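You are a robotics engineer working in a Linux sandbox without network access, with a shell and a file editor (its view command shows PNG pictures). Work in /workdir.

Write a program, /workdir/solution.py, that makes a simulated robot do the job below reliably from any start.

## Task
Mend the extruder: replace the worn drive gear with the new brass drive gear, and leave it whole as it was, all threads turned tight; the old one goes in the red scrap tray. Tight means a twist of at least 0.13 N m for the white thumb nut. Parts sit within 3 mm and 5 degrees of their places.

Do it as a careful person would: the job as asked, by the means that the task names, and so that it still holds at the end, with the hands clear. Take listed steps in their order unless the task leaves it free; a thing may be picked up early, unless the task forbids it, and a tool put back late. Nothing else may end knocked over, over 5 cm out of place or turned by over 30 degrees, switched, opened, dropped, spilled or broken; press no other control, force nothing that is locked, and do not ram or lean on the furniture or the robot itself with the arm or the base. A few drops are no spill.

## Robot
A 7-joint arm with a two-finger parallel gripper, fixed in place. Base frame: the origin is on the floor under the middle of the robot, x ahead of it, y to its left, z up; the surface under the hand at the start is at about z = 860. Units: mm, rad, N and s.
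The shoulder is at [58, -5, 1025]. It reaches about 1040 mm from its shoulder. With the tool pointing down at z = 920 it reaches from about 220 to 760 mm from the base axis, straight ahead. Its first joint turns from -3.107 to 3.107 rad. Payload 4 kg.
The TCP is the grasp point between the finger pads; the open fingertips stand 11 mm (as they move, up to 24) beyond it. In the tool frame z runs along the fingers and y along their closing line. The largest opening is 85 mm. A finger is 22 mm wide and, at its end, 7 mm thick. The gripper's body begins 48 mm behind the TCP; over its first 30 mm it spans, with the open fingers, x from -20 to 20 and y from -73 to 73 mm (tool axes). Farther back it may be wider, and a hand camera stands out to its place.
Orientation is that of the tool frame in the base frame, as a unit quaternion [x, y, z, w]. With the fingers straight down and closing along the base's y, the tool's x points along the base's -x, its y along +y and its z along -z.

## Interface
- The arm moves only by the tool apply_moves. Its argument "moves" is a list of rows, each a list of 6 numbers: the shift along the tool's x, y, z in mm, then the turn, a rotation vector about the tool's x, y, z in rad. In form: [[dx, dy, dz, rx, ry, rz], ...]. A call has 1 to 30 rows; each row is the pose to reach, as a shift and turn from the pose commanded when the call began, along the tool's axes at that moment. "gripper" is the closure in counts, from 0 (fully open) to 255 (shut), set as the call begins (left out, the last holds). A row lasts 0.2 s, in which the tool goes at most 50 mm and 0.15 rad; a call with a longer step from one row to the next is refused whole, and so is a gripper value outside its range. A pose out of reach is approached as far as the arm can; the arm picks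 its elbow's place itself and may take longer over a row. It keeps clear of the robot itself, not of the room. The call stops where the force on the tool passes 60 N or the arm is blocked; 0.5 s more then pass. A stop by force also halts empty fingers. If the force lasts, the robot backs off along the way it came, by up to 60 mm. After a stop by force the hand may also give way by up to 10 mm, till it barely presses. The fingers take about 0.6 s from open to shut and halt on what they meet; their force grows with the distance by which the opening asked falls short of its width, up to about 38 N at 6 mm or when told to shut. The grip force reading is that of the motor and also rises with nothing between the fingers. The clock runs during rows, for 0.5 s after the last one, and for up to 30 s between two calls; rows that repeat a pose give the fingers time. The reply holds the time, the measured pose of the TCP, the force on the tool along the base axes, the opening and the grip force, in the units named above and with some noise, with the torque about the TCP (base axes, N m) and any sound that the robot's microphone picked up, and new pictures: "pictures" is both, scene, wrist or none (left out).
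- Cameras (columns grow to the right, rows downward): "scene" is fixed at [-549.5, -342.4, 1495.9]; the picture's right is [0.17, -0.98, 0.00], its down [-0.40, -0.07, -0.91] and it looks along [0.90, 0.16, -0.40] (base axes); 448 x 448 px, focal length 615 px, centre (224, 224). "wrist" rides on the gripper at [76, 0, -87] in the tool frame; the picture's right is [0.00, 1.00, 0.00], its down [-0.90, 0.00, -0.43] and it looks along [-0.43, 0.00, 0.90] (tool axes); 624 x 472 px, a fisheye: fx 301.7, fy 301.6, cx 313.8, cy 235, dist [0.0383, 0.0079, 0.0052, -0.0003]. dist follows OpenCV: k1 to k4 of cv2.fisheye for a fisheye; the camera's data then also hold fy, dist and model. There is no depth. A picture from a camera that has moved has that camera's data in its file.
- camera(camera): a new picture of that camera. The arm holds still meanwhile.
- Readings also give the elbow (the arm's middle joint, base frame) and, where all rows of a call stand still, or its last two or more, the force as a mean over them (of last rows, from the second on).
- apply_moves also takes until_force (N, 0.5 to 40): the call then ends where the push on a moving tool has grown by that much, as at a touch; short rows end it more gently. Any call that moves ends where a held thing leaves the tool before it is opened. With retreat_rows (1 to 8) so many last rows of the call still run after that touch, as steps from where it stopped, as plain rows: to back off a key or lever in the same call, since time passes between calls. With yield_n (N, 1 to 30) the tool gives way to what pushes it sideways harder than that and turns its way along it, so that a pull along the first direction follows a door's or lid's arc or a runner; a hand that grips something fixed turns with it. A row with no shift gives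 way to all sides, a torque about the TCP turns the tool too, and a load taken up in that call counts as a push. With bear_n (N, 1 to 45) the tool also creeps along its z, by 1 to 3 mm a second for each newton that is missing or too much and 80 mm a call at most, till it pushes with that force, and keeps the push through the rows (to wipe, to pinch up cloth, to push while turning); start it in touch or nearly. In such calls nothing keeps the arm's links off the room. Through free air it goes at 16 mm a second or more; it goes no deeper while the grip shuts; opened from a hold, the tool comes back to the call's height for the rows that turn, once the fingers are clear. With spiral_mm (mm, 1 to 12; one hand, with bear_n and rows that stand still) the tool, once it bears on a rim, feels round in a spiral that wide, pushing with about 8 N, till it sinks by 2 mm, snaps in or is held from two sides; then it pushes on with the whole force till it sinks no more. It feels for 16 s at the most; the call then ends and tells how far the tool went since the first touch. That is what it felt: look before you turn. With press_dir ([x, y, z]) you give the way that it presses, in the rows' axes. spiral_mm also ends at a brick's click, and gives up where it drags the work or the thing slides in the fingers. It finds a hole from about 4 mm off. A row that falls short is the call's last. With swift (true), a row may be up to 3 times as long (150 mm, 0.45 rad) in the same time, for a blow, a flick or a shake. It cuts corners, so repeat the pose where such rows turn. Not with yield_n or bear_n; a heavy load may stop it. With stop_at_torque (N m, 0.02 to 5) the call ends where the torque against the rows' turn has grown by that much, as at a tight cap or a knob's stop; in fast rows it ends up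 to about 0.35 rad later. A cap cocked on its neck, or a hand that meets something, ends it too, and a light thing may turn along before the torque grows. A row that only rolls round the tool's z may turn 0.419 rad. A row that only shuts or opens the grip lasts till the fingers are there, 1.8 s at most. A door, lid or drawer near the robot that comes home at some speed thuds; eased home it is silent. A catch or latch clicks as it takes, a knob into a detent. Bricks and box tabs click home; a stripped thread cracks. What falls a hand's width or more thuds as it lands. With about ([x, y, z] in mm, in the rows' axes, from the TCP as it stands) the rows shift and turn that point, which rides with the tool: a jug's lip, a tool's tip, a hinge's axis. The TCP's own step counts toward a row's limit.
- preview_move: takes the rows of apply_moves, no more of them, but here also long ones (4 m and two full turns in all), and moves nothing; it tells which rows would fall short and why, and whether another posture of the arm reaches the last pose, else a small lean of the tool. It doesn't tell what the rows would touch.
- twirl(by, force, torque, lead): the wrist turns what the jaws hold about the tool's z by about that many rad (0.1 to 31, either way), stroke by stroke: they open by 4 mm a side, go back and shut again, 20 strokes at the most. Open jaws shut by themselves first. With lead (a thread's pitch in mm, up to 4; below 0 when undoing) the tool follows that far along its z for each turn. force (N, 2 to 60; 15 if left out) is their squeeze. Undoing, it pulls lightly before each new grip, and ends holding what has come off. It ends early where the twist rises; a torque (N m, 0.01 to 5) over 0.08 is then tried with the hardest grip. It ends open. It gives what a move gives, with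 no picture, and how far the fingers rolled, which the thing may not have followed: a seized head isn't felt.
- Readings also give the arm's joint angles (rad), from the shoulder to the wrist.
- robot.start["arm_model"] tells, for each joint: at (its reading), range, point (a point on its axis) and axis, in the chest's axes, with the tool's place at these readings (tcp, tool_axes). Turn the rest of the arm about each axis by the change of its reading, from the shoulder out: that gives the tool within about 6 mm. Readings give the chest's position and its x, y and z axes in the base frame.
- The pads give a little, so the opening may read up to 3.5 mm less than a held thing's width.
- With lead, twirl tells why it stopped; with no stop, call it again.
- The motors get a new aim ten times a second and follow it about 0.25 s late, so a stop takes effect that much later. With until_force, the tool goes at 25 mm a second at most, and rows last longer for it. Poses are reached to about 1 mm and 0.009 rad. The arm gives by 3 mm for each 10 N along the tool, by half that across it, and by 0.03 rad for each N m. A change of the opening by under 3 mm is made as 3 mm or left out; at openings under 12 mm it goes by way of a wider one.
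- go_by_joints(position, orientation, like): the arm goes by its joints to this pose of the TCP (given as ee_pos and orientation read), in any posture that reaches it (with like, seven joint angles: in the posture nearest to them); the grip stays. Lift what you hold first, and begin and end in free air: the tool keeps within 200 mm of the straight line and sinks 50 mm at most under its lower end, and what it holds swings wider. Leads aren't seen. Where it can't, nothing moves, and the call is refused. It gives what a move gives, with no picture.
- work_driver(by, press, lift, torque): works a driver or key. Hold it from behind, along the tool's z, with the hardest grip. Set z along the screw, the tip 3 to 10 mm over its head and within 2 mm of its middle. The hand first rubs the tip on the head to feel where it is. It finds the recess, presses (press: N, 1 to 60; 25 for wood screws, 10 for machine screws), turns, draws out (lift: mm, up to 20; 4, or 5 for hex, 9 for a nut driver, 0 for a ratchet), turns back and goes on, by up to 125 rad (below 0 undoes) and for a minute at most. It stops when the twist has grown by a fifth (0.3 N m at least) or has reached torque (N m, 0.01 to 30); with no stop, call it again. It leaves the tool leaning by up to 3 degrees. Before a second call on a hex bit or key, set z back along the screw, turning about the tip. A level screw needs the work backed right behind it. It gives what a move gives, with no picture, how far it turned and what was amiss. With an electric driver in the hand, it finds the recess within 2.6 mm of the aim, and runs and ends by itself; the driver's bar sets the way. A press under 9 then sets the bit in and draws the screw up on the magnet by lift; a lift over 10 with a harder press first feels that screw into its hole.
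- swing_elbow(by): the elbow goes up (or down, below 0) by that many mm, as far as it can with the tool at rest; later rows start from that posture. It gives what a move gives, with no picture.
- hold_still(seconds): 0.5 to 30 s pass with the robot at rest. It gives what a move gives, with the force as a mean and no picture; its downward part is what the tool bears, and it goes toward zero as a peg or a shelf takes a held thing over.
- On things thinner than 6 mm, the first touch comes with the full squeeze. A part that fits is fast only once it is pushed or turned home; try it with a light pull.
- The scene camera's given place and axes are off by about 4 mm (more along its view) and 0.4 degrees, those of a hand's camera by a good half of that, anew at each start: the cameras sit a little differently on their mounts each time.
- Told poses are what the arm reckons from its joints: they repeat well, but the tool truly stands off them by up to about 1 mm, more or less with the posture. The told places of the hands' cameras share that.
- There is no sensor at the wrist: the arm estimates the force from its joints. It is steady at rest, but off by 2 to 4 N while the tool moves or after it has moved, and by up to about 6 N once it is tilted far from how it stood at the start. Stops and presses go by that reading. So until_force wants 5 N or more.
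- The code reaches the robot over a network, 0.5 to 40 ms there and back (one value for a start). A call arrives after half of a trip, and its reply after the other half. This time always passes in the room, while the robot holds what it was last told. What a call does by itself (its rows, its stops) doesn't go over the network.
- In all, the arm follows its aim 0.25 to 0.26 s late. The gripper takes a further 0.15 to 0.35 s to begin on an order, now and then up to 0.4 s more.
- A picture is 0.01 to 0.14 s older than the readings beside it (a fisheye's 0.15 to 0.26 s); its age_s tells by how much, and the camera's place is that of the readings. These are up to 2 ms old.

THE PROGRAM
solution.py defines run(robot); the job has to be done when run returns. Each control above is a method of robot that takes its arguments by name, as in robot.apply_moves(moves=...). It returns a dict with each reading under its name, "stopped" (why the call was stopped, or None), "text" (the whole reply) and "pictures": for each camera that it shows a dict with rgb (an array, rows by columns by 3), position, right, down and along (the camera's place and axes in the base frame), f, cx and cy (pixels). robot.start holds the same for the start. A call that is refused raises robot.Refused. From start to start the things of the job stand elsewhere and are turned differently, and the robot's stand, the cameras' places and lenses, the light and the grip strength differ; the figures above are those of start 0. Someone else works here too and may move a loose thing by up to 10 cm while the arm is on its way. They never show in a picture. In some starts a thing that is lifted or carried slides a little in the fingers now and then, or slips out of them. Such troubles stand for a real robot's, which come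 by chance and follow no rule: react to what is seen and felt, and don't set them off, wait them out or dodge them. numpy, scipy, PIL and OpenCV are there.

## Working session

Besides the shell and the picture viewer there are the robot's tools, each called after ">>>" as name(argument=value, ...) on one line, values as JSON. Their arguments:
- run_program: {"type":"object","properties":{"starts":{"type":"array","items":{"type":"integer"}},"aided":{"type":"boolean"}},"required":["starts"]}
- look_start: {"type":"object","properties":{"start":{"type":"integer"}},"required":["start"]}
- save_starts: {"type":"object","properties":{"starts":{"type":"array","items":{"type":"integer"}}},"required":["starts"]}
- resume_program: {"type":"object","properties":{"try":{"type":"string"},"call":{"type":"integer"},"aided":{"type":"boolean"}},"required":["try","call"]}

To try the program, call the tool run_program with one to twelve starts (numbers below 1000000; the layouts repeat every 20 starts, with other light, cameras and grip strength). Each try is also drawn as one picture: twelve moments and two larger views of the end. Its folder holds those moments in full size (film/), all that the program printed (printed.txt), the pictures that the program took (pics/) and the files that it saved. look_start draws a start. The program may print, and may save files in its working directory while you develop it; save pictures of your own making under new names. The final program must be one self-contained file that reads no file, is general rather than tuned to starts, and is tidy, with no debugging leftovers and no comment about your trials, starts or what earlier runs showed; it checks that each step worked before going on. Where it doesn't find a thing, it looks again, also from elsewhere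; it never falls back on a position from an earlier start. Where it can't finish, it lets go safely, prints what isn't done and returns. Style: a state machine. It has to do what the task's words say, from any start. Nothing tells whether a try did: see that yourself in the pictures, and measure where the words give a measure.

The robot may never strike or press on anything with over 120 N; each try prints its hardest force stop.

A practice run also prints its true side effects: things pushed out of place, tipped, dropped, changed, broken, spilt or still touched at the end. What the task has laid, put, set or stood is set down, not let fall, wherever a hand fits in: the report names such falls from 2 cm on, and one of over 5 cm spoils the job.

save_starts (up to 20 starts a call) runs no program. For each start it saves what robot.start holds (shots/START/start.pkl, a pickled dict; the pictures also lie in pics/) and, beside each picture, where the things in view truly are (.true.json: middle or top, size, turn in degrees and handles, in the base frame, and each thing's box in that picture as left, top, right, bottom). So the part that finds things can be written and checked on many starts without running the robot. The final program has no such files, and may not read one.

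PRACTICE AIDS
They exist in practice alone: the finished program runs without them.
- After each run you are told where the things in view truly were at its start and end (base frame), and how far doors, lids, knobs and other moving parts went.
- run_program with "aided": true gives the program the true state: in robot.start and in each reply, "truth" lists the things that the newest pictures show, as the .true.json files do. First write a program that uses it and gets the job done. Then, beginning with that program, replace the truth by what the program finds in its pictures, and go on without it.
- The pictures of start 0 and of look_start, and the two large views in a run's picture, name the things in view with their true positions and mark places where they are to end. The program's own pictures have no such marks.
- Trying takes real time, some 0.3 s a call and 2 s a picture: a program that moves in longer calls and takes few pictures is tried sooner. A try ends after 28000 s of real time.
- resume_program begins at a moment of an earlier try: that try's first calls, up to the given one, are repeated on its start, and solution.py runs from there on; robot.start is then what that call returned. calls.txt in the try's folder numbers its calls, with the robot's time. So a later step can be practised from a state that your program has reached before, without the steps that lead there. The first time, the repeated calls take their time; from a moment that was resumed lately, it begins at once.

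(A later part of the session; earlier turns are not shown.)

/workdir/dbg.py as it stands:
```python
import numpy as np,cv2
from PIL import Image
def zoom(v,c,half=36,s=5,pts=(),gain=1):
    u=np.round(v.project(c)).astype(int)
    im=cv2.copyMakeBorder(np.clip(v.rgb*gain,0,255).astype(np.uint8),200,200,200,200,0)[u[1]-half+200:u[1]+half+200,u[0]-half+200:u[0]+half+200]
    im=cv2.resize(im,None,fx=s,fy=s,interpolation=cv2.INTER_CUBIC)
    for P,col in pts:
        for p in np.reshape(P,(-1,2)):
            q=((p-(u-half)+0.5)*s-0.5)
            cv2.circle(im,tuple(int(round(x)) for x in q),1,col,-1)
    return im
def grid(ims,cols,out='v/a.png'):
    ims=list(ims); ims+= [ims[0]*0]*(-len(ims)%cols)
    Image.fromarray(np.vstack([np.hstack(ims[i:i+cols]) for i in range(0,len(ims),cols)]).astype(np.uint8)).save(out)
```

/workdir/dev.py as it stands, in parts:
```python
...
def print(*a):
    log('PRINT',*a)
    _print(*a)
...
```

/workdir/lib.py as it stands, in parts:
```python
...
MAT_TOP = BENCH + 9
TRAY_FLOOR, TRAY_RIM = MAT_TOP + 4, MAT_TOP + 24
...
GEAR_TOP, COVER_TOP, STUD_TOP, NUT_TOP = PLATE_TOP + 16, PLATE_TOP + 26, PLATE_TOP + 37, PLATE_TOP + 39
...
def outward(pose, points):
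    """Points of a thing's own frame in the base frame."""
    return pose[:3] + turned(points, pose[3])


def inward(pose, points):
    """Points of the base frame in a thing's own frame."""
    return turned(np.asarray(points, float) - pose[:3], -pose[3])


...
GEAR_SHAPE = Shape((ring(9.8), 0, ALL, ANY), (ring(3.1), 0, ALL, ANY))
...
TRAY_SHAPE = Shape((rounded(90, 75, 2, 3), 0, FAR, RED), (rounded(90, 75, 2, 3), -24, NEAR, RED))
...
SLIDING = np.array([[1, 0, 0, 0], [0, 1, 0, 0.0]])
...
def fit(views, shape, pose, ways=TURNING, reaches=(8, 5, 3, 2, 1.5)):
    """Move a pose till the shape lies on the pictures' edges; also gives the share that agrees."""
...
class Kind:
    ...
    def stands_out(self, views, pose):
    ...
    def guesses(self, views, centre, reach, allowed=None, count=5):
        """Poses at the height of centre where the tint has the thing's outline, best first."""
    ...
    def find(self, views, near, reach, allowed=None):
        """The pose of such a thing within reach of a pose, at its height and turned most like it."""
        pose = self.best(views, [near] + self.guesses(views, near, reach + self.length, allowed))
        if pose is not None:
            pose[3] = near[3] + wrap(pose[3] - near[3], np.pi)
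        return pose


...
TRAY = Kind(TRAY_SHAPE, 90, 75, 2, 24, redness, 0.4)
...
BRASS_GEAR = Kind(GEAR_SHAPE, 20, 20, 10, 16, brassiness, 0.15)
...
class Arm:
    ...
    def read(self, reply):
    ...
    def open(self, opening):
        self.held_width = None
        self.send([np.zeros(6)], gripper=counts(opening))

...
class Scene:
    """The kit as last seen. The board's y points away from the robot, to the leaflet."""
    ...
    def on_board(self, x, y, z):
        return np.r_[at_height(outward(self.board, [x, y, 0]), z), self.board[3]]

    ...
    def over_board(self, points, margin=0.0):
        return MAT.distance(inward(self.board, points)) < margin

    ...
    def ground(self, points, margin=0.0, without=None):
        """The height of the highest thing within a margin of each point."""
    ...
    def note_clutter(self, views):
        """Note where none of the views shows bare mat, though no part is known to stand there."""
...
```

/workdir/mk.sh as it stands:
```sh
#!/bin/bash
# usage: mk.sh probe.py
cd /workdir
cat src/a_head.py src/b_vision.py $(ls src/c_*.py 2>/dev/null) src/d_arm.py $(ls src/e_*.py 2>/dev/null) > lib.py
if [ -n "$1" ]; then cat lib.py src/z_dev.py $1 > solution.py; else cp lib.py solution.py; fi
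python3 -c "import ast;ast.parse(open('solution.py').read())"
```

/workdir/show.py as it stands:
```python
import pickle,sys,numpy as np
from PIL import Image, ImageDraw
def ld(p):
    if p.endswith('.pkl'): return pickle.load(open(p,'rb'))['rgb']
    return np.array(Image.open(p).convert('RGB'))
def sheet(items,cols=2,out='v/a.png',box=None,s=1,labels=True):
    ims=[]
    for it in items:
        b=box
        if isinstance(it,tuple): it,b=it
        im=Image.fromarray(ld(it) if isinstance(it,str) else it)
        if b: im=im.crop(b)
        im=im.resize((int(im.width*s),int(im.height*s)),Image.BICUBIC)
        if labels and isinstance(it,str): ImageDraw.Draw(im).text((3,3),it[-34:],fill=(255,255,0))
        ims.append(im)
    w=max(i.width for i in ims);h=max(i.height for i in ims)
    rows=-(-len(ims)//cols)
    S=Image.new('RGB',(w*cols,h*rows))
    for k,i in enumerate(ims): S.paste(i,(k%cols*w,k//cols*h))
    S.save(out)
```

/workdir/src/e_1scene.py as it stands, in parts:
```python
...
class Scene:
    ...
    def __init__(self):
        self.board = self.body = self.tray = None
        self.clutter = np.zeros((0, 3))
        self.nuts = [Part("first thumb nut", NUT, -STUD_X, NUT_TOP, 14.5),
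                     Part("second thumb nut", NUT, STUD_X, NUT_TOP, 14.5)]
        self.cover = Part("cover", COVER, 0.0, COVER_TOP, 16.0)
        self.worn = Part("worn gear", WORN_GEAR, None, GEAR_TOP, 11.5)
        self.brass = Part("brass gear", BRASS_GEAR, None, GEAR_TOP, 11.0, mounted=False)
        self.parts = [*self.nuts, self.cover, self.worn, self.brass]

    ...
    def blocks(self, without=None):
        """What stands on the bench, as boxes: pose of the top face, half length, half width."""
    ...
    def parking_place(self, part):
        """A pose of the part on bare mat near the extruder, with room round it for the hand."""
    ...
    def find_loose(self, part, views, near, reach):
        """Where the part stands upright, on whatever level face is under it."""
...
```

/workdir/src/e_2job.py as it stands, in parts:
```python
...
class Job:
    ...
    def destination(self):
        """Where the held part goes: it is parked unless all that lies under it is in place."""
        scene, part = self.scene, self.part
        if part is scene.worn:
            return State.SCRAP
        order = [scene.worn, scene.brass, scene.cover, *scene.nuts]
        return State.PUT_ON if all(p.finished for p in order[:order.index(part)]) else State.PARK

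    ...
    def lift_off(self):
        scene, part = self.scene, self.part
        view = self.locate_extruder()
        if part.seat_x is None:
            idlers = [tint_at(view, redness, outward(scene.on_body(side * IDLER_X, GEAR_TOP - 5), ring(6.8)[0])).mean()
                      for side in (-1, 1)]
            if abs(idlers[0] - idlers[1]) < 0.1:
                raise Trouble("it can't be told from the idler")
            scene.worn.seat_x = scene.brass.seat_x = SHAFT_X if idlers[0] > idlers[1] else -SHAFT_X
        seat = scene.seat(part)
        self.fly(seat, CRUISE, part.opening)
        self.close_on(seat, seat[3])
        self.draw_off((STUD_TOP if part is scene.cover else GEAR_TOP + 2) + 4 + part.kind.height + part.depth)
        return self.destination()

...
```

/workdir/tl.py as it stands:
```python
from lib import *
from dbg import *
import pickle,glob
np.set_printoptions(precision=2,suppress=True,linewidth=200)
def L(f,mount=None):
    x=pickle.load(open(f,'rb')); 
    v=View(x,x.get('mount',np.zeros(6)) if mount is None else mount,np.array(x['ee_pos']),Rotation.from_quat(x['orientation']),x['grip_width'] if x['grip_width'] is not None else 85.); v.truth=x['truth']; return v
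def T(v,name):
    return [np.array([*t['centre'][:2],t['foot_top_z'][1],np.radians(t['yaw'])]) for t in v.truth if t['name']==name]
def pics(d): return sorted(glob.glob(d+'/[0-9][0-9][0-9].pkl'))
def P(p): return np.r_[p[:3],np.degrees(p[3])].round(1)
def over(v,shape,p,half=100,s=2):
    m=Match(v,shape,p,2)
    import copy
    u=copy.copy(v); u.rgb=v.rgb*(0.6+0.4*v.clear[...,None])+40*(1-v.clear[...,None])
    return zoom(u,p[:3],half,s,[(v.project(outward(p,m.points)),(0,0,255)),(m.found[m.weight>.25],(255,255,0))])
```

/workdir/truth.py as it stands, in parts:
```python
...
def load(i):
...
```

```bash
cd /workdir && head -50 runs/014_start1/log.txt | cut -c1-230; python3 - <<'E'
from show import *
import glob
f=sorted(glob.glob('runs/014_start1/[0-9]*.pkl'))[:6]
sheet(f,3,s=0.8)
E
```

```text
STATE SURVEY  t 0.0 call 0 grasp None pose  body None
#1 mv {n:4,end:[0.0,-0.19,-95.9,0.0,0.0,0.0]} | t 1.5 p [458.8, -29.9, 1200.5] ypr [ 0.  -0.1 -0.1] F [0.0, -0.5, -0.6] Tz 0.04 w 85.3 0.2 q37 -1.635 -2.522 
#2 go_by_joints {position:[477.2327345550543,-168.5729670371604,1200.0],like:[-0.3839724354387525,0.2,0.0,1.3,0.0,1.6,1.1415926535897931],orientation:[0.929105332952238,0.3698151974699137,0.0,0.0]} | t 12.8 p [477.2, -168.5, 1200.
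#3 hold  | t 13.9 p [477.1, -168.5, 1200.2] ypr [-136.6    0.     0. ] F [0.19, -0.24, 1.48] Tz 0.02 w 85.3 0.0 q37 0.11 1.173 
#4 picture
   fit survey [ 477.1 -256.5  869.   226. ] -> [ 480.3 -252.5  869.   225.3] 0.93
#5 mv {n:9,end:[-275.92,50.37,90.2,0.0,0.0,-0.03]} | t 17.5 p [310.6, -394.5, 1109.9] ypr [-134.6    0.1    0. ] F [-0.4, -1.4, 1.1] Tz -0.06 w 85.3 0.1 q37 0.276 1.885 
#6 hold  | t 18.6 p [311.5, -395.0, 1109.7] ypr [-134.6    0.     0.3] F [-0.34, -1.33, 1.48] Tz -0.03 w 85.3 0.0 q37 0.276 1.883 
#7 picture
#8 mv {n:6,end:[180.06,0.05,-0.25,0.0,-0.0,0.0]} | t 20.4 p [438.2, -266.5, 1110.1] ypr [-134.7   -0.4   -0.3] F [0.4, 0.7, 1.2] Tz -0.2 w 85.3 0.0 q37 0.187 1.461 
#9 hold  | t 21.4 p [438.2, -266.5, 1110.2] ypr [-134.7   -0.2   -0.3] F [0.71, 0.52, 1.33] Tz -0.2 w 85.3 0.1 q37 0.187 1.463 
#10 picture
#11 mv {n:6,end:[179.6,0.07,-0.52,-0.01,0.0,-0.0]} | t 23.2 p [564.8, -139.2, 1110.4] ypr [-134.8   -0.1    0.2] F [0.1, -1.6, 1.5] Tz 0.07 w 85.3 0.1 q37 0.124 1.1 
#12 hold  | t 24.2 p [564.7, -139.1, 1110.3] ypr [-134.8    0.1    0.1] F [0.18, -1.55, 1.83] Tz 0.08 w 85.3 0.1 q37 0.122 1.101 
#13 picture
STATE CALIBRATE  t 24.2 call 13 grasp None pose  body [ 466.7 -274.6  923.   216.3]
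#14 mv {n:6,end:[-165.21,25.89,53.19,0.0,-0.0,0.16]} | t 27.1 p [466.4, -275.5, 1056.8] ypr [-143.8    0.     0. ] F [0.1, -1.0, 0.5] Tz -0.31 w 85.3 0.1 q37 0.185 1.295 
#15 hold  | t 28.1 p [466.9, -274.6, 1056.8] ypr [-143.8    0.1   -0.1] F [0.01, -0.68, 0.27] Tz -0.31 w 85.3 0.1 q37 0.183 1.295 
#16 picture
   fit calibrate [ 466.7 -274.6  923.   216.3] -> [ 466.3 -272.5  923.   215.2] 0.89
#17 mv {n:2,end:[0.56,-1.97,54.8,-0.0,-0.0,0.02]} | t 29.1 p [466.7, -272.9, 1002.3] ypr [-144.7   -0.    -0.3] F [-0.8, -0.7, 1.8] Tz 0.0 w 85.3 0.1 q37 0.215 1.297 
#18 hold  | t 30.2 p [466.4, -273.1, 1001.5] ypr [-144.7    0.1   -0.2] F [-0.73, -0.61, 1.04] Tz -0.06 w 85.3 0.0 q37 0.215 1.299 
#19 picture
#20 mv {n:9,end:[0.21,-0.54,-0.5,-0.0,-0.0,-1.09]} | t 32.5 p [466.0, -272.1, 1002.5] ypr [-82.1  -0.2  -0. ] F [0.6, 0.2, 0.7] Tz 0.04 w 85.3 0.0 q37 -0.04 2.281 
#21 hold  | t 33.6 p [466.0, -272.1, 1002.4] ypr [-82.1  -0.2  -0. ] F [0.86, 0.04, 0.77] Tz 0.04 w 85.3 0.0 q37 -0.04 2.283 
#22 picture
#23 mv {n:12,end:[-0.47,0.2,0.4,0.0,0.0,1.5]} | t 36.5 p [466.2, -272.9, 1002.1] ypr [-168.3    0.1   -0.1] F [-1.6, 0.6, 0.7] Tz 0.12 w 85.3 0.1 q37 0.278 0.911 
#24 hold  | t 37.6 p [466.4, -272.9, 1002.2] ypr [-168.1    0.1   -0.1] F [-1.49, 0.4, 0.74] Tz 0.11 w 85.3 0.1 q37 0.276 0.913 
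#25 picture
#26 mv {n:13,end:[-0.06,-0.38,0.2,-0.0,-0.0,1.6]} | t 40.8 p [466.6, -271.7, 1001.8] ypr [100.4   0.1  -0.2] F [0.3, -0.9, 0.4] Tz 0.06 w 85.3 0.0 q37 0.656 -0.529 
#27 hold  | t 41.8 p [466.3, -272.1, 1001.9] ypr [100.5   0.1  -0.2] F [0.14, -0.99, 0.37] Tz 0.05 w 85.3 0.0 q37 0.656 -0.527 
#28 picture
#29 mv {n:12,end:[0.43,0.12,-0.1,-0.0,0.0,1.5]} | t 44.8 p [466.5, -272.4, 1001.8] ypr [14.2  0.1 -0.1] F [-0.3, 0.2, 0.7] Tz -0.02 w 85.3 0.1 q37 1.04 -1.852 
#30 hold  | t 45.8 p [466.2, -272.6, 1001.8] ypr [14.4  0.1 -0.1] F [-0.33, 0.16, 0.75] Tz -0.03 w 85.3 0.0 q37 1.038 -1.85 
#31 picture
   fit calibrate [ 476.3 -256.5  869.   226. ] -> [ 477.5 -254.6  869.   225.3] 0.95
PRINT CALIBRATE, kit: the tray or the brass gear isn't to be seen
STATE RECOVER  t 45.8 call 31 grasp None pose  body [ 465.3 -272.8  923.   215.1]
STATE SURVEY  t 45.8 call 31 grasp None pose  body [ 465.3 -272.8  923.   215.1]
#32 mv {n:8,end:[0.44,-0.34,-198.2,0.0,0.0,0.0]} | t 50.6 p [466.1, -273.0, 1200.1] ypr [14.2  0.3 -0.2] F [0.0, -0.3, 0.0] Tz 0.03 w 85.3 0.1 q37 1.019 -1.997 
#33 go_by_joints {position:[477.2327345550543,-168.5729670371604,1200.0],like:[-0.3839724354387525,0.2,0.0,1.3,0.0,1.6,1.1415926535897931],orientation:[0.929105332952238,0.3698151974699137,0.0,0.0]} | t 60.5 p [477.3, -168.8, 1200
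#34 hold  | t 61.5 p [477.4, -168.8, 1200.0] ypr [-136.9    0.1   -0.1] F [-1.34, -0.79, -0.49] Tz -0.04 w 85.3 0.1 q37 0.164 1.185 
#35 picture
   fit survey [ 473.4 -256.8  869.   226. ] -> [ 478.7 -253.1  869.   225.3] 0.93
#36 mv {n:9,end:[-277.5,51.05,89.22,-0.0,-0.0,-0.04]} | t 65.7 p [311.8, -395.5, 1111.6] ypr [-134.5   -0.2   -0.1] F [-0.3, 0.0, 0.1] Tz -0.09 w 85.3 0.1 q37 0.276 1.883 
#37 hold  | t 66.8 p [311.8, -395.5, 1111.4] ypr [-134.5   -0.2   -0.1] F [-0.31, -0.06, -0.01] Tz -0.09 w 85.3 0.1 q37 0.276 1.883 
#38 picture
#39 mv {n:6,end:[178.59,-0.8,0.74,-0.0,0.0,0.0]} | t 69.3 p [435.1, -268.9, 1110.3] ypr [-134.5    0.     0. ] F [-0.3, 0.0, -0.2] Tz -0.16 w 85.3 0.0 q37 0.187 1.477 
#40 hold  | t 70.3 p [435.2, -268.8, 1110.1] ypr [-134.5    0.     0. ] F [-0.28, 0.21, -0.06] Tz -0.16 w 85.3 0.0 q37 0.187 1.475 
#41 picture
```

View /workdir/v/a.png

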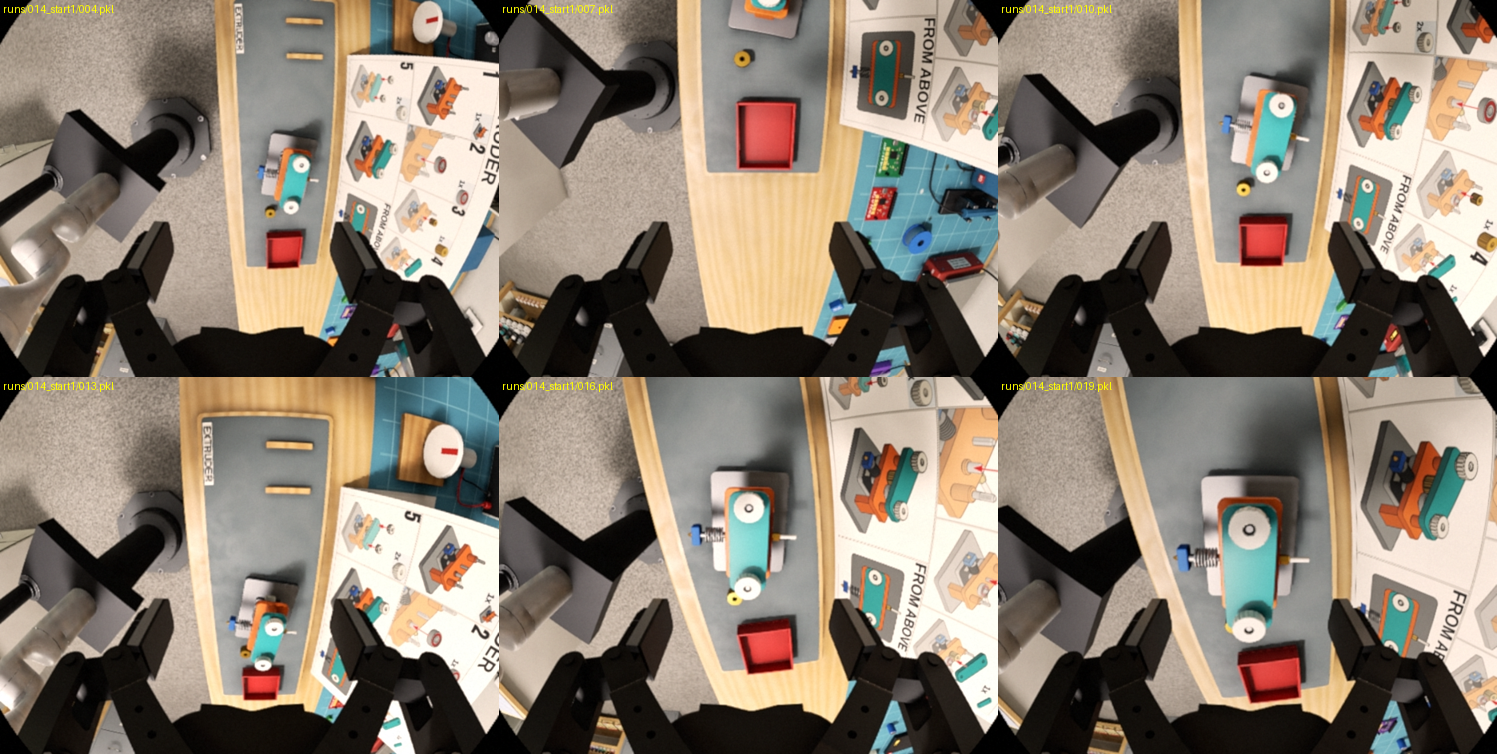

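```bash
cd /workdir && cat > t9.py <<'E'
from tl import *
import time
f=pics('runs/014_start1')
m=L(f[10]).rgb; mount=pickle.load(open(f[10],'rb'))['mount']; print(mount)
V=[L(x,mount) for x in f[:4]]
sc=Scene(); sc.board=np.array([477.5,-254.6,869,np.radians(225.3)]); sc.body=np.array([465.3,-272.8,923,np.radians(215.1)])
print(T(V[1],'scrap tray'),T(V[1],'brass drive gear'))
for views in ([V[1]],[V[2]],[V[3]],V[1:]):
    t=time.time()
    g=TRAY.guesses(views,sc.on_board(0,0,TRAY_RIM),390,lambda p: sc.over_board(p,45))
    for x in g:
        p,q=fit(views,TRAY_SHAPE,x); print('tray',P(x),P(p),round(q,2),TRAY.stands_out(views,p))
    g=BRASS_GEAR.guesses(views,sc.on_board(0,0,885),320,lambda p: sc.over_board(p,45)&(sc.ground(p)==MAT_TOP))
    for x in g:
        p,q=fit(views,GEAR_SHAPE,x,SLIDING); print('gear',P(x),P(p),round(q,2),BRASS_GEAR.stands_out(views,p))
    print(time.time()-t)
t=time.time(); sc.note_clutter(V); print(time.time()-t,len(sc.clutter))
E
python3 t9.py
```

```text
[ 0.05  0.89 -1.02  0.    0.   -0.  ]
[array([ 327.  , -408.  ,  893.  ,   -2.36])] [array([ 376.  , -315.  ,  885.  ,   -2.36])]
tray [ 327.5 -408.4  893.    47.7] [ 325.9 -407.8  893.    45. ] 0.94 True
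gear [ 377.  -314.6  885.     0. ] [ 375.6 -315.4  885.     0. ] 1.0 True
gear [ 455.  -404.6  885.     0. ] [ 455.9 -402.3  885.     0. ] 0.27 True
gear [ 404.  -455.6  885.     0. ] [ 406.6 -451.   885.     0. ] 0.34 True
gear [ 513.5 -346.1  885.     0. ] [ 511.2 -346.9  885.     0. ] 0.31 True
gear [ 489.5 -370.1  885.     0. ] [ 492.  -370.4  885.     0. ] 0.3 True
0.29160332679748535
tray [ 331.2 -404.6  893.    47.7] [ 325.7 -407.4  893.    45.2] 0.99 True
gear [ 374.  -316.1  885.     0. ] [ 375.4 -314.8  885.     0. ] 1.0 True
gear [ 639.5 -218.6  885.     0. ] [ 639.5 -217.   885.     0. ] 0.25 True
gear [ 602.  -256.1  885.     0. ] [ 599.3 -257.4  885.     0. ] 0.3 True
gear [ 620.  -238.1  885.     0. ] [ 619.  -235.5  885.     0. ] 0.27 True
gear [ 416.  -443.6  885.     0. ] [ 421.8 -436.   885.     0. ] 0.25 True
0.2854900360107422
tray [ 335.  -400.8  893.    47.7] [ 324.8 -408.1  893.    45.6] 0.81 True
gear [ 369.5 -319.1  885.     0. ] [ 380.1 -309.8  885.     0. ] 0.64 True
gear [ 680.  -119.6  885.     0. ] [ 680.9 -120.1  885.     0. ] 0.36 True
gear [ 422.  -437.6  885.     0. ] [ 432.  -430.9  885.     0. ] 0.44 True
gear [ 431.  -428.6  885.     0. ] [ 434.6 -421.   885.     0. ] 0.38 True
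gear [ 648.5 -209.6  885.     0. ] [ 644.5 -210.1  885.     0. ] 0.19 True
0.30216503143310547
tray [ 327.5 -408.4  893.    47.7] [ 325.7 -407.5  893.    45.2] 0.93 True
gear [ 374.  -316.1  885.     0. ] [ 375.5 -315.   885.     0. ] 0.94 True
gear [ 680.  -119.6  885.     0. ] [ 680.9 -120.1  885.     0. ] 0.36 True
gear [ 602.  -256.1  885.     0. ] [ 599.2 -257.2  885.     0. ] 0.27 True
gear [ 639.5 -218.6  885.     0. ] [ 638.6 -217.3  885.     0. ] 0.24 True
gear [648.5 -97.1 885.    0. ] [645.5 -97.9 885.    0. ] 0.4 True
0.4321320056915283
0.018039941787719727 1211
```

```bash
cd /workdir && python3 - <<'E'
p='src/e_1scene.py'; s=open(p).read()
s=s.replace('WORN_GEAR, None, GEAR_TOP','WORN_GEAR, 0.0, GEAR_TOP').replace('BRASS_GEAR, None, GEAR_TOP','BRASS_GEAR, 0.0, GEAR_TOP')
open(p,'w').write(s)
p='src/e_2job.py'; s=open(p).read()
s=s.replace("if part.seat_x is None:","if part is scene.worn:")
open(p,'w').write(s)
E
./mk.sh dev.py; cat > t9.py <<'E'
from tl import *
import time
f=pics('runs/014_start1')
mount=pickle.load(open(f[10],'rb'))['mount']; print(mount)
V=[L(x,mount) for x in f[:4]]
sc=Scene(); sc.board=np.array([477.5,-254.6,869,np.radians(225.3)]); sc.body=np.array([465.3,-272.8,923,np.radians(215.1)])
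sc.tray=TRAY.find(V[1:], sc.on_board(0, 0, TRAY_RIM), 300, lambda p: sc.over_board(p, 45))
sc.brass.pose = sc.find_loose(sc.brass, V[1:], sc.board, 300)
print(P(sc.tray),P(sc.brass.pose))
sc.note_clutter(V)
im=np.full((500,1300,3),255,np.uint8)
def px(p): q=inward(sc.board,p); return np.round(np.stack([650+2*q[...,0],250-2*q[...,1]],-1)).astype(np.int32)
for p in px(sc.clutter): cv2.circle(im,tuple(map(int,p)),2,(255,0,0),-1)
for part in (*sc.nuts,sc.cover):
    t=time.time(); part.mounted=False; part.pose=sc.parking_place(part); print(part.name,inward(sc.board,part.pose[:3]),np.degrees(part.pose[3]-sc.board[3]),time.time()-t)
for pose,a,b in sc.blocks():
    cv2.polylines(im,[px(outward(pose,[[a,b,0],[-a,b,0],[-a,-b,0],[a,-b,0]]))],True,(0,0,0),1)
Image.fromarray(im).save('v/a.png')
E
python3 t9.py
```

```text
[ 0.05  0.89 -1.02  0.    0.   -0.  ]
[ 325.7 -407.5  893.   225.2] [ 375.5 -315.   885.   180. ]
first thumb nut [-67.82  11.67  13.  ] 0.0 0.47522783279418945
second thumb nut [113.31  33.35  13.  ] 0.0 0.5030539035797119
cover [-107.69  -39.03    8.  ] 0.0 0.3493967056274414
```

View /workdir/v/a.png

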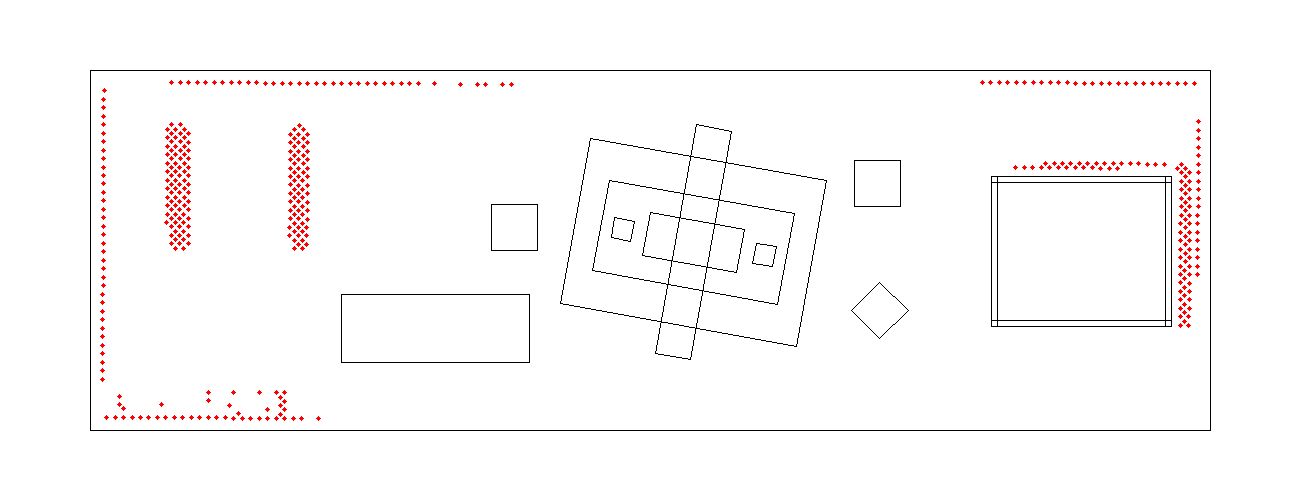

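>>> run_program(starts=[1,4], aided=true)

```text
start 1: the program ran to its end; ended at 291 s after 60 calls; force stops 0; side effects: ext nut0 is still touched; picture: runs/015_start1/film.png
truly, at the start (base frame, mm): extruder body middle [461.0, -266.0, 914.0], turned -145.0 degrees; brass drive gear middle [376.0, -315.0, 877.0], turned -135.0 degrees; idler bearing middle [455.0, -280.0, 931.0], turned -145.0 degrees; extruder cover middle [466.0, -273.0, 945.0], turned -145.0 degrees; white thumb nut middle [495.0, -252.0, 955.0], turned -145.0 degrees; white thumb nut middle [436.0, -293.0, 955.0], turned -145.0 degrees; worn drive gear middle [474.0, -267.0, 931.0], turned -145.0 degrees; red scrap tray top [327.0, -408.0, 873.0], turned -135.0 degrees; extruder kit board middle [478.0, -255.0, 868.0], turned -135.0 degrees; extruder leaflet middle [612.0, -399.0, 980.0], turned -135.0 degrees; potentiometer middle [835.0, -97.0, 873.0], turned -35.0 degrees
truly, at the end (base frame, mm): extruder body middle [462.0, -266.0, 914.0], turned -144.0 degrees; brass drive gear middle [376.0, -315.0, 877.0], turned -135.0 degrees; idler bearing middle [456.0, -280.0, 931.0], turned -144.0 degrees; extruder cover middle [466.0, -272.0, 945.0], turned -144.0 degrees; white thumb nut middle [495.0, -237.0, 976.0], turned 19.0 degrees; white thumb nut middle [437.0, -293.0, 955.0], turned -144.0 degrees; worn drive gear middle [474.0, -267.0, 931.0], turned -144.0 degrees; red scrap tray top [327.0, -408.0, 873.0], turned -135.0 degrees; extruder kit board middle [478.0, -255.0, 868.0], turned -135.0 degrees; extruder leaflet middle [612.0, -399.0, 980.0], turned -135.0 degrees; scrap tray middle [327.0, -408.0, 881.0], turned -135.0 degrees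; amplifier board middle [453.0, -580.0, 865.0], turned -135.0 degrees; relay board middle [393.0, -640.0, 865.0], turned -135.0 degrees
truly, parts that move: motor test stand flywheel turns from 0 (shut) to 360 (open) degrees: -0 at the start, -0 to -0 on the way, -0 at the end
PARK, first thumb nut: the arm fell short of its aim
PARK, first thumb nut: the arm fell short of its aim
PARK, first thumb nut: the arm fell short of its aim
PARK, first thumb nut: the arm fell short of its aim
PARK, first thumb nut: the arm fell short of its aim
PARK, first thumb nut: the arm fell short of its aim
PARK, first thumb nut: the arm fell short of its aim
PARK, first thumb nut: the arm fell short of its aim
PARK, first thumb nut: the arm fell short of its aim
PARK, first thumb nut: the arm fell short of its aim
GIVE_UP, first thumb nut: the arm fell short of its aim
Not done: the worn gear isn't in the scrap tray.
Not done: the brass gear isn't on the shaft.
Not done: the cover isn't back on.
Not done: the first thumb nut isn't back on and tight.
Not done: the second thumb nut isn't back on and tight.
Gave up. first thumb nut: the arm fell short of its aim

start 4: the program did not end by itself; ended at 17274 s after 18302 calls; force stops 0; side effects: none; picture: runs/015_start4/film.png
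truly, at the start (base frame, mm): extruder body middle [640.0, -252.0, 914.0], turned -143.0 degrees; brass drive gear middle [455.0, -373.0, 877.0], turned -137.0 degrees; idler bearing middle [634.0, -266.0, 931.0], turned -143.0 degrees; extruder cover middle [644.0, -258.0, 945.0], turned -143.0 degrees; white thumb nut middle [673.0, -237.0, 955.0], turned -143.0 degrees; white thumb nut middle [615.0, -280.0, 955.0], turned -143.0 degrees; worn drive gear middle [652.0, -252.0, 931.0], turned -143.0 degrees; red scrap tray top [403.0, -463.0, 873.0], turned -137.0 degrees; scrap tray middle [403.0, -463.0, 881.0], turned -137.0 degrees; extruder kit board middle [559.0, -315.0, 868.0], turned -137.0 degrees
truly, at the end (base frame, mm): extruder body middle [639.0, -252.0, 914.0], turned -143.0 degrees; brass drive gear middle [652.0, -253.0, 931.0], turned -142.0 degrees; idler bearing middle [634.0, -266.0, 931.0], turned -143.0 degrees; extruder cover middle [644.0, -258.0, 945.0], turned -143.0 degrees; white thumb nut middle [584.0, -323.0, 875.0], turned -139.0 degrees; white thumb nut middle [545.0, -274.0, 875.0], turned -141.0 degrees; worn drive gear middle [403.0, -464.0, 881.0], turned -136.0 degrees; red scrap tray top [403.0, -463.0, 873.0], turned -137.0 degrees; extruder kit board middle [559.0, -315.0, 868.0], turned -137.0 degrees; extruder leaflet middle [691.0, -478.0, 980.0], turned -135.0 degrees; scrap tray middle [403.0, -463.0, 881.0], turned -137.0 degrees; motor test stand flywheel middle [890.0, -310.0, 920.0], turned to -0.0 degrees (shut 0.0, open 360.0); motor test stand middle [898.0, -318.0, 897.0], turned -135.0 degrees; relay board middle [463.0, -711.0, 865.0], turned -135.0 degrees
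truly, parts that move: motor test stand flywheel turns from 0 (shut) to 360 (open) degrees: -0 at the start, -0 to -0 on the way, -0 at the end; cell tester test button slides from 0 (shut) to 2 (open) mm: -0 at the start, -0 to -0 on the way, -0 at the end
PARK, first thumb nut: it isn't where it was set down
```

```bash
cd /workdir; sed -n 45,100p runs/015_start1/log.txt | cut -c1-260; grep -E "^STATE|PRINT|height" runs/015_start4/log.txt | head -40 | cut -c1-200; du -sh runs/015_start4
```

```text
#37 mv {n:1,end:[-0.22,-0.22,-0.06,-0.0,0.0,-0.0]} | t 57.9 p [495.8, -252.1, 990.2] ypr [-145.    -0.1    0.1] F [-1.6, -0.8, 1.9] Tz 0.02 w 35.9 0.0 q37 0.175 1.21 
#38 mv {n:1,end:[-0.24,-0.3,0.12,0.0,0.0,-0.0]} | t 58.6 p [494.8, -252.2, 988.9] ypr [-144.6    0.1   -0.1] F [-1.2, -0.3, 1.2] Tz -0.04 w 35.9 0.1 q37 0.171 1.222 
#39 mv {n:1,end:[0.29,-0.01,-0.66,-0.0,-0.0,0.0]} | t 59.4 p [495.3, -252.2, 990.4] ypr [-144.6    0.1   -0.1] F [-1.2, -0.2, 1.0] Tz 0.02 w 35.9 0.1 q37 0.171 1.22 
#40 mv {until_force:6.0,n:8,end:[-0.03,0.02,13.9,0.0,0.0,0.0]} | t 61.5 p [495.0, -251.7, 976.2] ypr [-144.6    0.1   -0.1] F [-1.0, -0.5, 1.4] Tz 0.11 w 35.9 0.0 q37 0.169 1.222 
#41 mv {gripper:255,n:1,end:[0.0,0.0,0.0,0.0,0.0,0.0]} | t 62.8 p [495.4, -251.9, 976.4] ypr [-144.6    0.1   -0.1] F [-1.24, -0.27, 1.34] Tz 0.14 w 22.7 37.8 q37 0.169 1.222 
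#42 twirl {by:-31,force:20,lead:-1.0} | t 138.2 p [495.5, -251.5, 978.9] ypr [-5.3  0.2 -0.8] F [0.27, -0.16, 0.42] Tz -0.02 w 34.8 0.1 q37 -1.065 3.06 fingers rolled: -15.01 ; strokes: 6
#43 twirl {by:-31,force:20,lead:-1.0} | t 205.9 p [495.4, -251.7, 980.4] ypr [-5.8 -0.1 -0.2] F [-0.5, -0.34, 0.75] Tz 0.14 w 34.8 0.1 q37 -1.065 3.06 fingers rolled: -12.566 ; strokes: 5
#44 twirl {by:-31,force:20,lead:-1.0} | t 272.5 p [494.5, -252.6, 988.7] ypr [-5.7 -0.2  0.2] F [-0.4, 1.0, 1.6] Tz 0.07 w 22.7 37.4 q37 -1.094 3.065 fingers rolled: -12.566 ; strokes: 5 ; stopped: it has come off its thread and is still held
#45 mv {gripper:255,n:1,end:[0.0,0.0,0.0,0.0,0.0,0.0]} | t 273.2 p [494.5, -252.5, 988.5] ypr [-5.7 -0.2  0.2] F [-0.33, 0.89, 1.71] Tz 0.07 w 22.7 37.5 q37 -1.094 3.065 
#46 mv {until_force:8.0,n:3,end:[-0.02,0.02,-4.0,0.0,0.0,0.0]} | t 274.3 p [494.4, -252.6, 992.1] ypr [-5.7 -0.2  0.2] F [-0.4, 1.2, 1.7] Tz -0.06 w 22.7 38.0 q37 -1.096 3.068 
STATE PARK first thumb nut t 274.3 call 46 grasp [  0.2  -0.  -14.4  -0.2] pose None body [ 465.7 -272.6  923.   215.1]
#47 mv {n:1,end:[-0.02,0.02,-5.4,0.0,0.0,0.0]} | t 275.6 p [494.4, -252.3, 997.7] ypr [-5.7 -0.2  0.2] F [-0.5, 1.1, 0.9] Tz -0.04 w 22.7 37.9 q37 -1.126 3.058 
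#48 mv {n:29,end:[-32.61,38.2,0.48,0.01,-0.0,2.57]} | t 277.1 p [498.0, -247.5, 997.6] ypr [17.8 -0.2 -0.1] F [-0.2, -0.5, 1.0] Tz 0.0 w 22.7 38.3 q37 -2.009 3.056 out of reach, approached as far as the arm can: row 4 (row 4: joint 6, 7 at its end (1 is at the
PRINT PARK, first thumb nut: the arm fell short of its aim
STATE RECOVER first thumb nut t 277.1 call 48 grasp [  0.2  -0.  -14.4  -0.2] pose None body [ 465.7 -272.6  923.   215.1]
STATE PARK first thumb nut t 277.1 call 48 grasp [  0.2  -0.  -14.4  -0.2] pose None body [ 465.7 -272.6  923.   215.1]
#49 mv {n:26,end:[-40.28,18.64,0.2,0.01,0.0,2.98]} | t 278.3 p [497.5, -246.0, 996.7] ypr [18.3 -0.2 -0.1] F [-0.5, -1.0, 1.4] Tz -0.03 w 22.7 37.8 q37 -2.009 3.058 out of reach, approached as far as the arm can: row 1 (row 1: joint 6, 7 at its end (1 is at th
PRINT PARK, first thumb nut: the arm fell short of its aim
STATE RECOVER first thumb nut t 278.3 call 49 grasp [  0.2  -0.  -14.4  -0.2] pose None body [ 465.7 -272.6  923.   215.1]
STATE PARK first thumb nut t 278.3 call 49 grasp [  0.2  -0.  -14.4  -0.2] pose None body [ 465.7 -272.6  923.   215.1]
#50 mv {n:26,end:[-40.44,16.86,-0.7,0.01,0.0,2.98]} | t 279.6 p [497.6, -246.0, 996.6] ypr [18.3 -0.2 -0.1] F [-0.4, -0.9, 1.3] Tz -0.03 w 22.7 37.8 q37 -2.009 3.058 out of reach, approached as far as the arm can: row 1 (row 1: joint 6, 7 at its end (1 is at t
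PRINT PARK, first thumb nut: the arm fell short of its aim
STATE RECOVER first thumb nut t 279.6 call 50 grasp [  0.2  -0.  -14.4  -0.2] pose None body [ 465.7 -272.6  923.   215.1]
STATE PARK first thumb nut t 279.6 call 50 grasp [  0.2  -0.  -14.4  -0.2] pose None body [ 465.7 -272.6  923.   215.1]
#51 mv {n:26,end:[-40.36,16.89,-0.8,0.01,0.0,2.98]} | t 280.8 p [497.1, -244.2, 996.6] ypr [18.8 -0.2 -0.2] F [-0.5, -1.1, 0.7] Tz -0.11 w 22.7 37.8 q37 -2.009 3.06 out of reach, approached as far as the arm can: row 1 (row 1: joint 6, 7 at its end (1 is at th
PRINT PARK, first thumb nut: the arm fell short of its aim
STATE RECOVER first thumb nut t 280.8 call 51 grasp [  0.2  -0.  -14.4  -0.2] pose None body [ 465.7 -272.6  923.   215.1]
STATE PARK first thumb nut t 280.8 call 51 grasp [  0.2  -0.  -14.4  -0.2] pose None body [ 465.7 -272.6  923.   215.1]
#52 mv {n:26,end:[-40.39,14.86,-0.79,0.01,0.0,2.99]} | t 282.2 p [496.7, -243.6, 996.1] ypr [19.3 -0.3 -0.2] F [-0.1, -1.1, 0.6] Tz -0.05 w 22.7 37.9 q37 -2.009 3.065 out of reach, approached as far as the arm can: row 1 (row 1: joint 6, 7 at its end (1 is at 
PRINT PARK, first thumb nut: the arm fell short of its aim
STATE RECOVER first thumb nut t 282.2 call 52 grasp [  0.2  -0.  -14.4  -0.2] pose None body [ 465.7 -272.6  923.   215.1]
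STATE PARK first thumb nut t 282.2 call 52 grasp [  0.2  -0.  -14.4  -0.2] pose None body [ 465.7 -272.6  923.   215.1]
#53 mv {n:1,end:[-0.01,-0.0,-1.4,0.0,0.0,0.0]} | t 283.5 p [496.8, -243.6, 997.2] ypr [19.3 -0.2 -0.2] F [-0.3, -0.9, 0.6] Tz -0.03 w 22.7 37.9 q37 -2.009 3.067 
#54 mv {n:26,end:[-40.52,13.82,-0.19,0.01,0.0,3.01]} | t 284.2 p [496.2, -242.2, 997.3] ypr [19.3 -0.2 -0.2] F [0.0, -1.0, 0.5] Tz 0.06 w 22.7 38.1 q37 -2.009 3.061 out of reach, approached as far as the arm can: row 1 (row 1: joint 6, 7 at its end (1 is at th
PRINT PARK, first thumb nut: the arm fell short of its aim
STATE RECOVER first thumb nut t 284.2 call 54 grasp [  0.2  -0.  -14.4  -0.2] pose None body [ 465.7 -272.6  923.   215.1]
STATE PARK first thumb nut t 284.2 call 54 grasp [  0.2  -0.  -14.4  -0.2] pose None body [ 465.7 -272.6  923.   215.1]
#55 mv {n:26,end:[-40.62,12.43,-0.09,0.01,0.0,3.01]} | t 285.5 p [496.1, -242.2, 997.3] ypr [19.8 -0.6 -0.5] F [0.1, -0.7, 0.9] Tz 0.01 w 22.7 37.7 q37 -2.012 3.067 out of reach, approached as far as the arm can: row 1 (row 1: joint 6, 7 at its end (1 is at th
PRINT PARK, first thumb nut: the arm fell short of its aim
STATE RECOVER first thumb nut t 285.5 call 55 grasp [  0.2  -0.  -14.4  -0.2] pose None body [ 465.7 -272.6  923.   215.1]
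STATE PARK first thumb nut t 285.5 call 55 grasp [  0.2  -0.  -14.4  -0.2] pose None body [ 465.7 -272.6  923.   215.1]
#56 mv {n:26,end:[-40.81,12.07,0.14,0.02,0.01,3.01]} | t 286.7 p [495.3, -241.2, 996.2] ypr [19.8 -0.6 -0.5] F [0.4, -0.9, 1.3] Tz -0.01 w 22.7 38.0 q37 -2.012 3.061 out of reach, approached as far as the arm can: row 1 (row 1: joint 6, 7 at its end (1 is at t
PRINT PARK, first thumb nut: the arm fell short of its aim
STATE RECOVER first thumb nut t 286.7 call 56 grasp [  0.2  -0.  -14.4  -0.2] pose None body [ 465.7 -272.6  923.   215.1]
STATE PARK first thumb nut t 286.7 call 56 grasp [  0.2  -0.  -14.4  -0.2] pose None body [ 465.7 -272.6  923.   215.1]
#57 mv {n:1,end:[-0.01,-0.01,-1.3,0.0,0.0,0.0]} | t 288.0 p [495.6, -240.9, 997.5] ypr [19.8 -0.6 -0.5] F [0.2, -0.7, 0.9] Tz 0.03 w 22.7 37.7 q37 -2.012 3.061 
#58 mv {n:26,end:[-40.8,10.78,0.35,0.02,0.01,3.01]} | t 288.8 p [494.8, -239.5, 997.2] ypr [20.3 -0.6 -0.5] F [0.5, -0.4, 1.0] Tz 0.01 w 22.7 37.8 q37 -2.014 3.065 out of reach, approached as far as the arm can: row 1 (row 1: joint 6, 7 at its end (1 is at the
PRINT PARK, first thumb nut: the arm fell short of its aim
STATE RECOVER first thumb nut t 288.8 call 58 grasp [  0.2  -0.  -14.4  -0.2] pose None body [ 465.7 -272.6  923.   215.1]
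STATE PARK first thumb nut t 288.8 call 58 grasp [  0.2  -0.  -14.4  -0.2] pose None body [ 465.7 -272.6  923.   215.1]
#59 mv {n:26,end:[-41.17,9.01,0.07,0.02,0.01,3.02]} | t 290.0 p [495.3, -238.8, 997.2] ypr [20.3 -0.6 -0.5] F [0.4, -0.7, 1.0] Tz -0.06 w 22.7 37.4 q37 -2.014 3.063 out of reach, approached as far as the arm can: row 1 (row 1: joint 6, 7 at its end (1 is at th
PRINT PARK, first thumb nut: the arm fell short of its aim
STATE GIVE_UP first thumb nut t 290.0 call 59 grasp [  0.2  -0.  -14.4  -0.2] pose None body [ 465.7 -272.6  923.   215.1]
#60 mv {n:26,end:[-40.52,8.57,0.07,0.02,0.01,3.02]} | t 291.3 p [494.3, -237.4, 997.4] ypr [20.8 -0.3 -0.9] F [0.5, 0.0, 0.6] Tz 0.03 w 22.7 37.3 q37 -2.025 3.06 out of reach, approached as far as the arm can: row 1 (row 1: joint 6, 7 at its end (1 is at the s
PRINT GIVE_UP, first thumb nut: the arm fell short of its aim
PRINT Not done: the worn gear isn't in the scrap tray.
STATE SURVEY  t 0.0 call 0 grasp None pose  body None
STATE CALIBRATE  t 21.8 call 13 grasp None pose  body [ 643.5 -261.4  923.   216.3]
STATE CHOOSE  t 42.7 call 31 grasp None pose  body [ 644.4 -258.2  923.   216.5]
STATE UNSCREW first thumb nut t 42.7 call 31 grasp None pose None body [ 644.4 -258.2  923.   216.5]
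STATE PARK first thumb nut t 265.2 call 46 grasp [ -0.1   0.  -15.1   0. ] pose None body [ 644.4 -258.2  923.   216.5]
PRINT PARK, first thumb nut: it isn't where it was set down
STATE RECOVER first thumb nut t 279.3 call 53 grasp [ -0.1   0.  -15.1   0. ] pose None body [ 644.4 -258.2  923.   216.5]
STATE CHOOSE first thumb nut t 281.9 call 55 grasp [ -0.1   0.  -15.1   0. ] pose None body [ 644.4 -258.2  923.   216.5]
STATE SEARCH first thumb nut t 281.9 call 55 grasp [ -0.1   0.  -15.1   0. ] pose None body [ 644.4 -258.2  923.   216.5]
STATE CHOOSE first thumb nut t 284.1 call 58 grasp [ -0.1   0.  -15.1   0. ] pose [ 584.6 -322.6  882.  -180. ] body [ 644.4 -258.2  923.   216.5]
STATE UNSCREW second thumb nut t 284.1 call 58 grasp [ -0.1   0.  -15.1   0. ] pose None body [ 644.4 -258.2  923.   216.5]
STATE PARK second thumb nut t 498.8 call 71 grasp [  0.3   0.  -15.   -0.2] pose None body [ 644.7 -258.   923.   216.7]
STATE CHOOSE second thumb nut t 513.8 call 79 grasp [  0.3   0.  -15.   -0.2] pose [ 544.8 -274.2  882.  -136.5] body [ 644.7 -258.   923.   216.7]
STATE LIFT_OFF cover t 513.8 call 79 grasp [  0.3   0.  -15.   -0.2] pose None body [ 644.7 -258.   923.   216.7]
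STATE PARK cover t 526.4 call 89 grasp [ -0.1  -0.  -16.4  -0.1] pose None body [ 643.9 -258.5  923.   216.7]
STATE CHOOSE cover t 538.4 call 98 grasp [ -0.1  -0.  -16.4  -0.1] pose [ 528.4 -378.6  877.  -136.4] body [ 643.9 -258.5  923.   216.7]
STATE LIFT_OFF worn gear t 538.4 call 98 grasp [ -0.1  -0.  -16.4  -0.1] pose None body [ 643.9 -258.5  923.   216.7]
STATE SCRAP worn gear t 554.5 call 110 grasp [  0.   -0.  -12.1   0.1] pose None body [ 644.3 -258.4  923.   216.7]
STATE CHOOSE worn gear t 569.0 call 123 grasp [  0.   -0.  -12.1   0.1] pose [ 403.3 -463.7  889.  -180. ] body [ 644.3 -258.4  923.   216.7]
STATE PICK_UP brass gear t 569.0 call 123 grasp [  0.   -0.  -12.1   0.1] pose [ 455.9 -371.9  885.   180. ] body [ 644.3 -258.4  923.   216.7]
STATE PUT_ON brass gear t 581.2 call 136 grasp [  0.3   0.3 -11.5  -0.6] pose None body [ 644.3 -258.4  923.   216.7]
   fit height_over_seat [ 644.3 -258.4  923.   216.7] -> [ 644.3 -258.5  923.   216.9] 0.91
   height brass gear 0.11736414384392901
STATE CHOOSE brass gear t 595.3 call 149 grasp [  0.3   0.3 -11.3  -0.6] pose None body [ 644.3 -258.5  923.   216.9]
STATE PICK_UP cover t 595.3 call 149 grasp [  0.3   0.3 -11.3  -0.6] pose [ 528.4 -378.6  877.  -136.4] body [ 644.3 -258.5  923.   216.9]
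STATE PUT_ON cover t 605.7 call 159 grasp [  0.8   0.2 -16.4   0.1] pose None body [ 644.3 -258.5  923.   216.9]
   fit height_over_seat [ 644.1 -258.5  923.   216.8] -> [ 644.1 -258.5  923.   216.6] 0.8
   height cover -0.058466371753070234
STATE CHOOSE cover t 624.9 call 178 grasp [  0.8   0.2 -16.8   0.1] pose None body [ 644.1 -258.5  923.   216.6]
STATE PICK_UP first thumb nut t 624.9 call 178 grasp [  0.8   0.2 -16.8   0.1] pose [ 584.6 -322.6  882.  -180. ] body [ 644.1 -258.5  923.   216.6]
STATE SEARCH first thumb nut t 629.6 call 183 grasp [  0.8   0.2 -16.8   0.1] pose None body [ 644.1 -258.5  923.   216.6]
STATE CHOOSE first thumb nut t 633.4 call 187 grasp [  0.8   0.2 -16.8   0.1] pose [ 584.1 -322.7  882.  -180. ] body [ 644.1 -258.5  923.   216.6]
STATE PICK_UP first thumb nut t 633.4 call 187 grasp [  0.8   0.2 -16.8   0.1] pose [ 584.1 -322.7  882.  -180. ] body [ 644.1 -258.5  923.   216.6]
STATE SEARCH first thumb nut t 636.8 call 191 grasp [  0.8   0.2 -16.8   0.1] pose None body [ 644.1 -258.5  923.   216.6]
STATE CHOOSE first thumb nut t 640.7 call 195 grasp [  0.8   0.2 -16.8   0.1] pose [ 584.3 -322.6  882.  -180. ] body [ 644.1 -258.5  923.   216.6]
STATE PICK_UP first thumb nut t 640.7 call 195 grasp [  0.8   0.2 -16.8   0.1] pose [ 584.3 -322.6  882.  -180. ] body [ 644.1 -258.5  923.   216.6]
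STATE SEARCH first thumb nut t 644.9 call 199 grasp [  0.8   0.2 -16.8   0.1] pose None body [ 644.1 -258.5  923.   216.6]
STATE CHOOSE first thumb nut t 648.7 call 203 grasp [  0.8   0.2 -16.8   0.1] pose [ 584.5 -322.7  882.  -180. ] body [ 644.1 -258.5  923.   216.6]
STATE PICK_UP first thumb nut t 648.7 call 203 grasp [  0.8   0.2 -16.8   0.1] pose [ 584.5 -322.7  882.  -180. ] body [ 644.1 -258.5  923.   216.6]
STATE SEARCH first thumb nut t 652.1 call 207 grasp [  0.8   0.2 -16.8   0.1] pose None body [ 644.1 -258.5  923.   216.6]
6.0G	runs/015_start4
```

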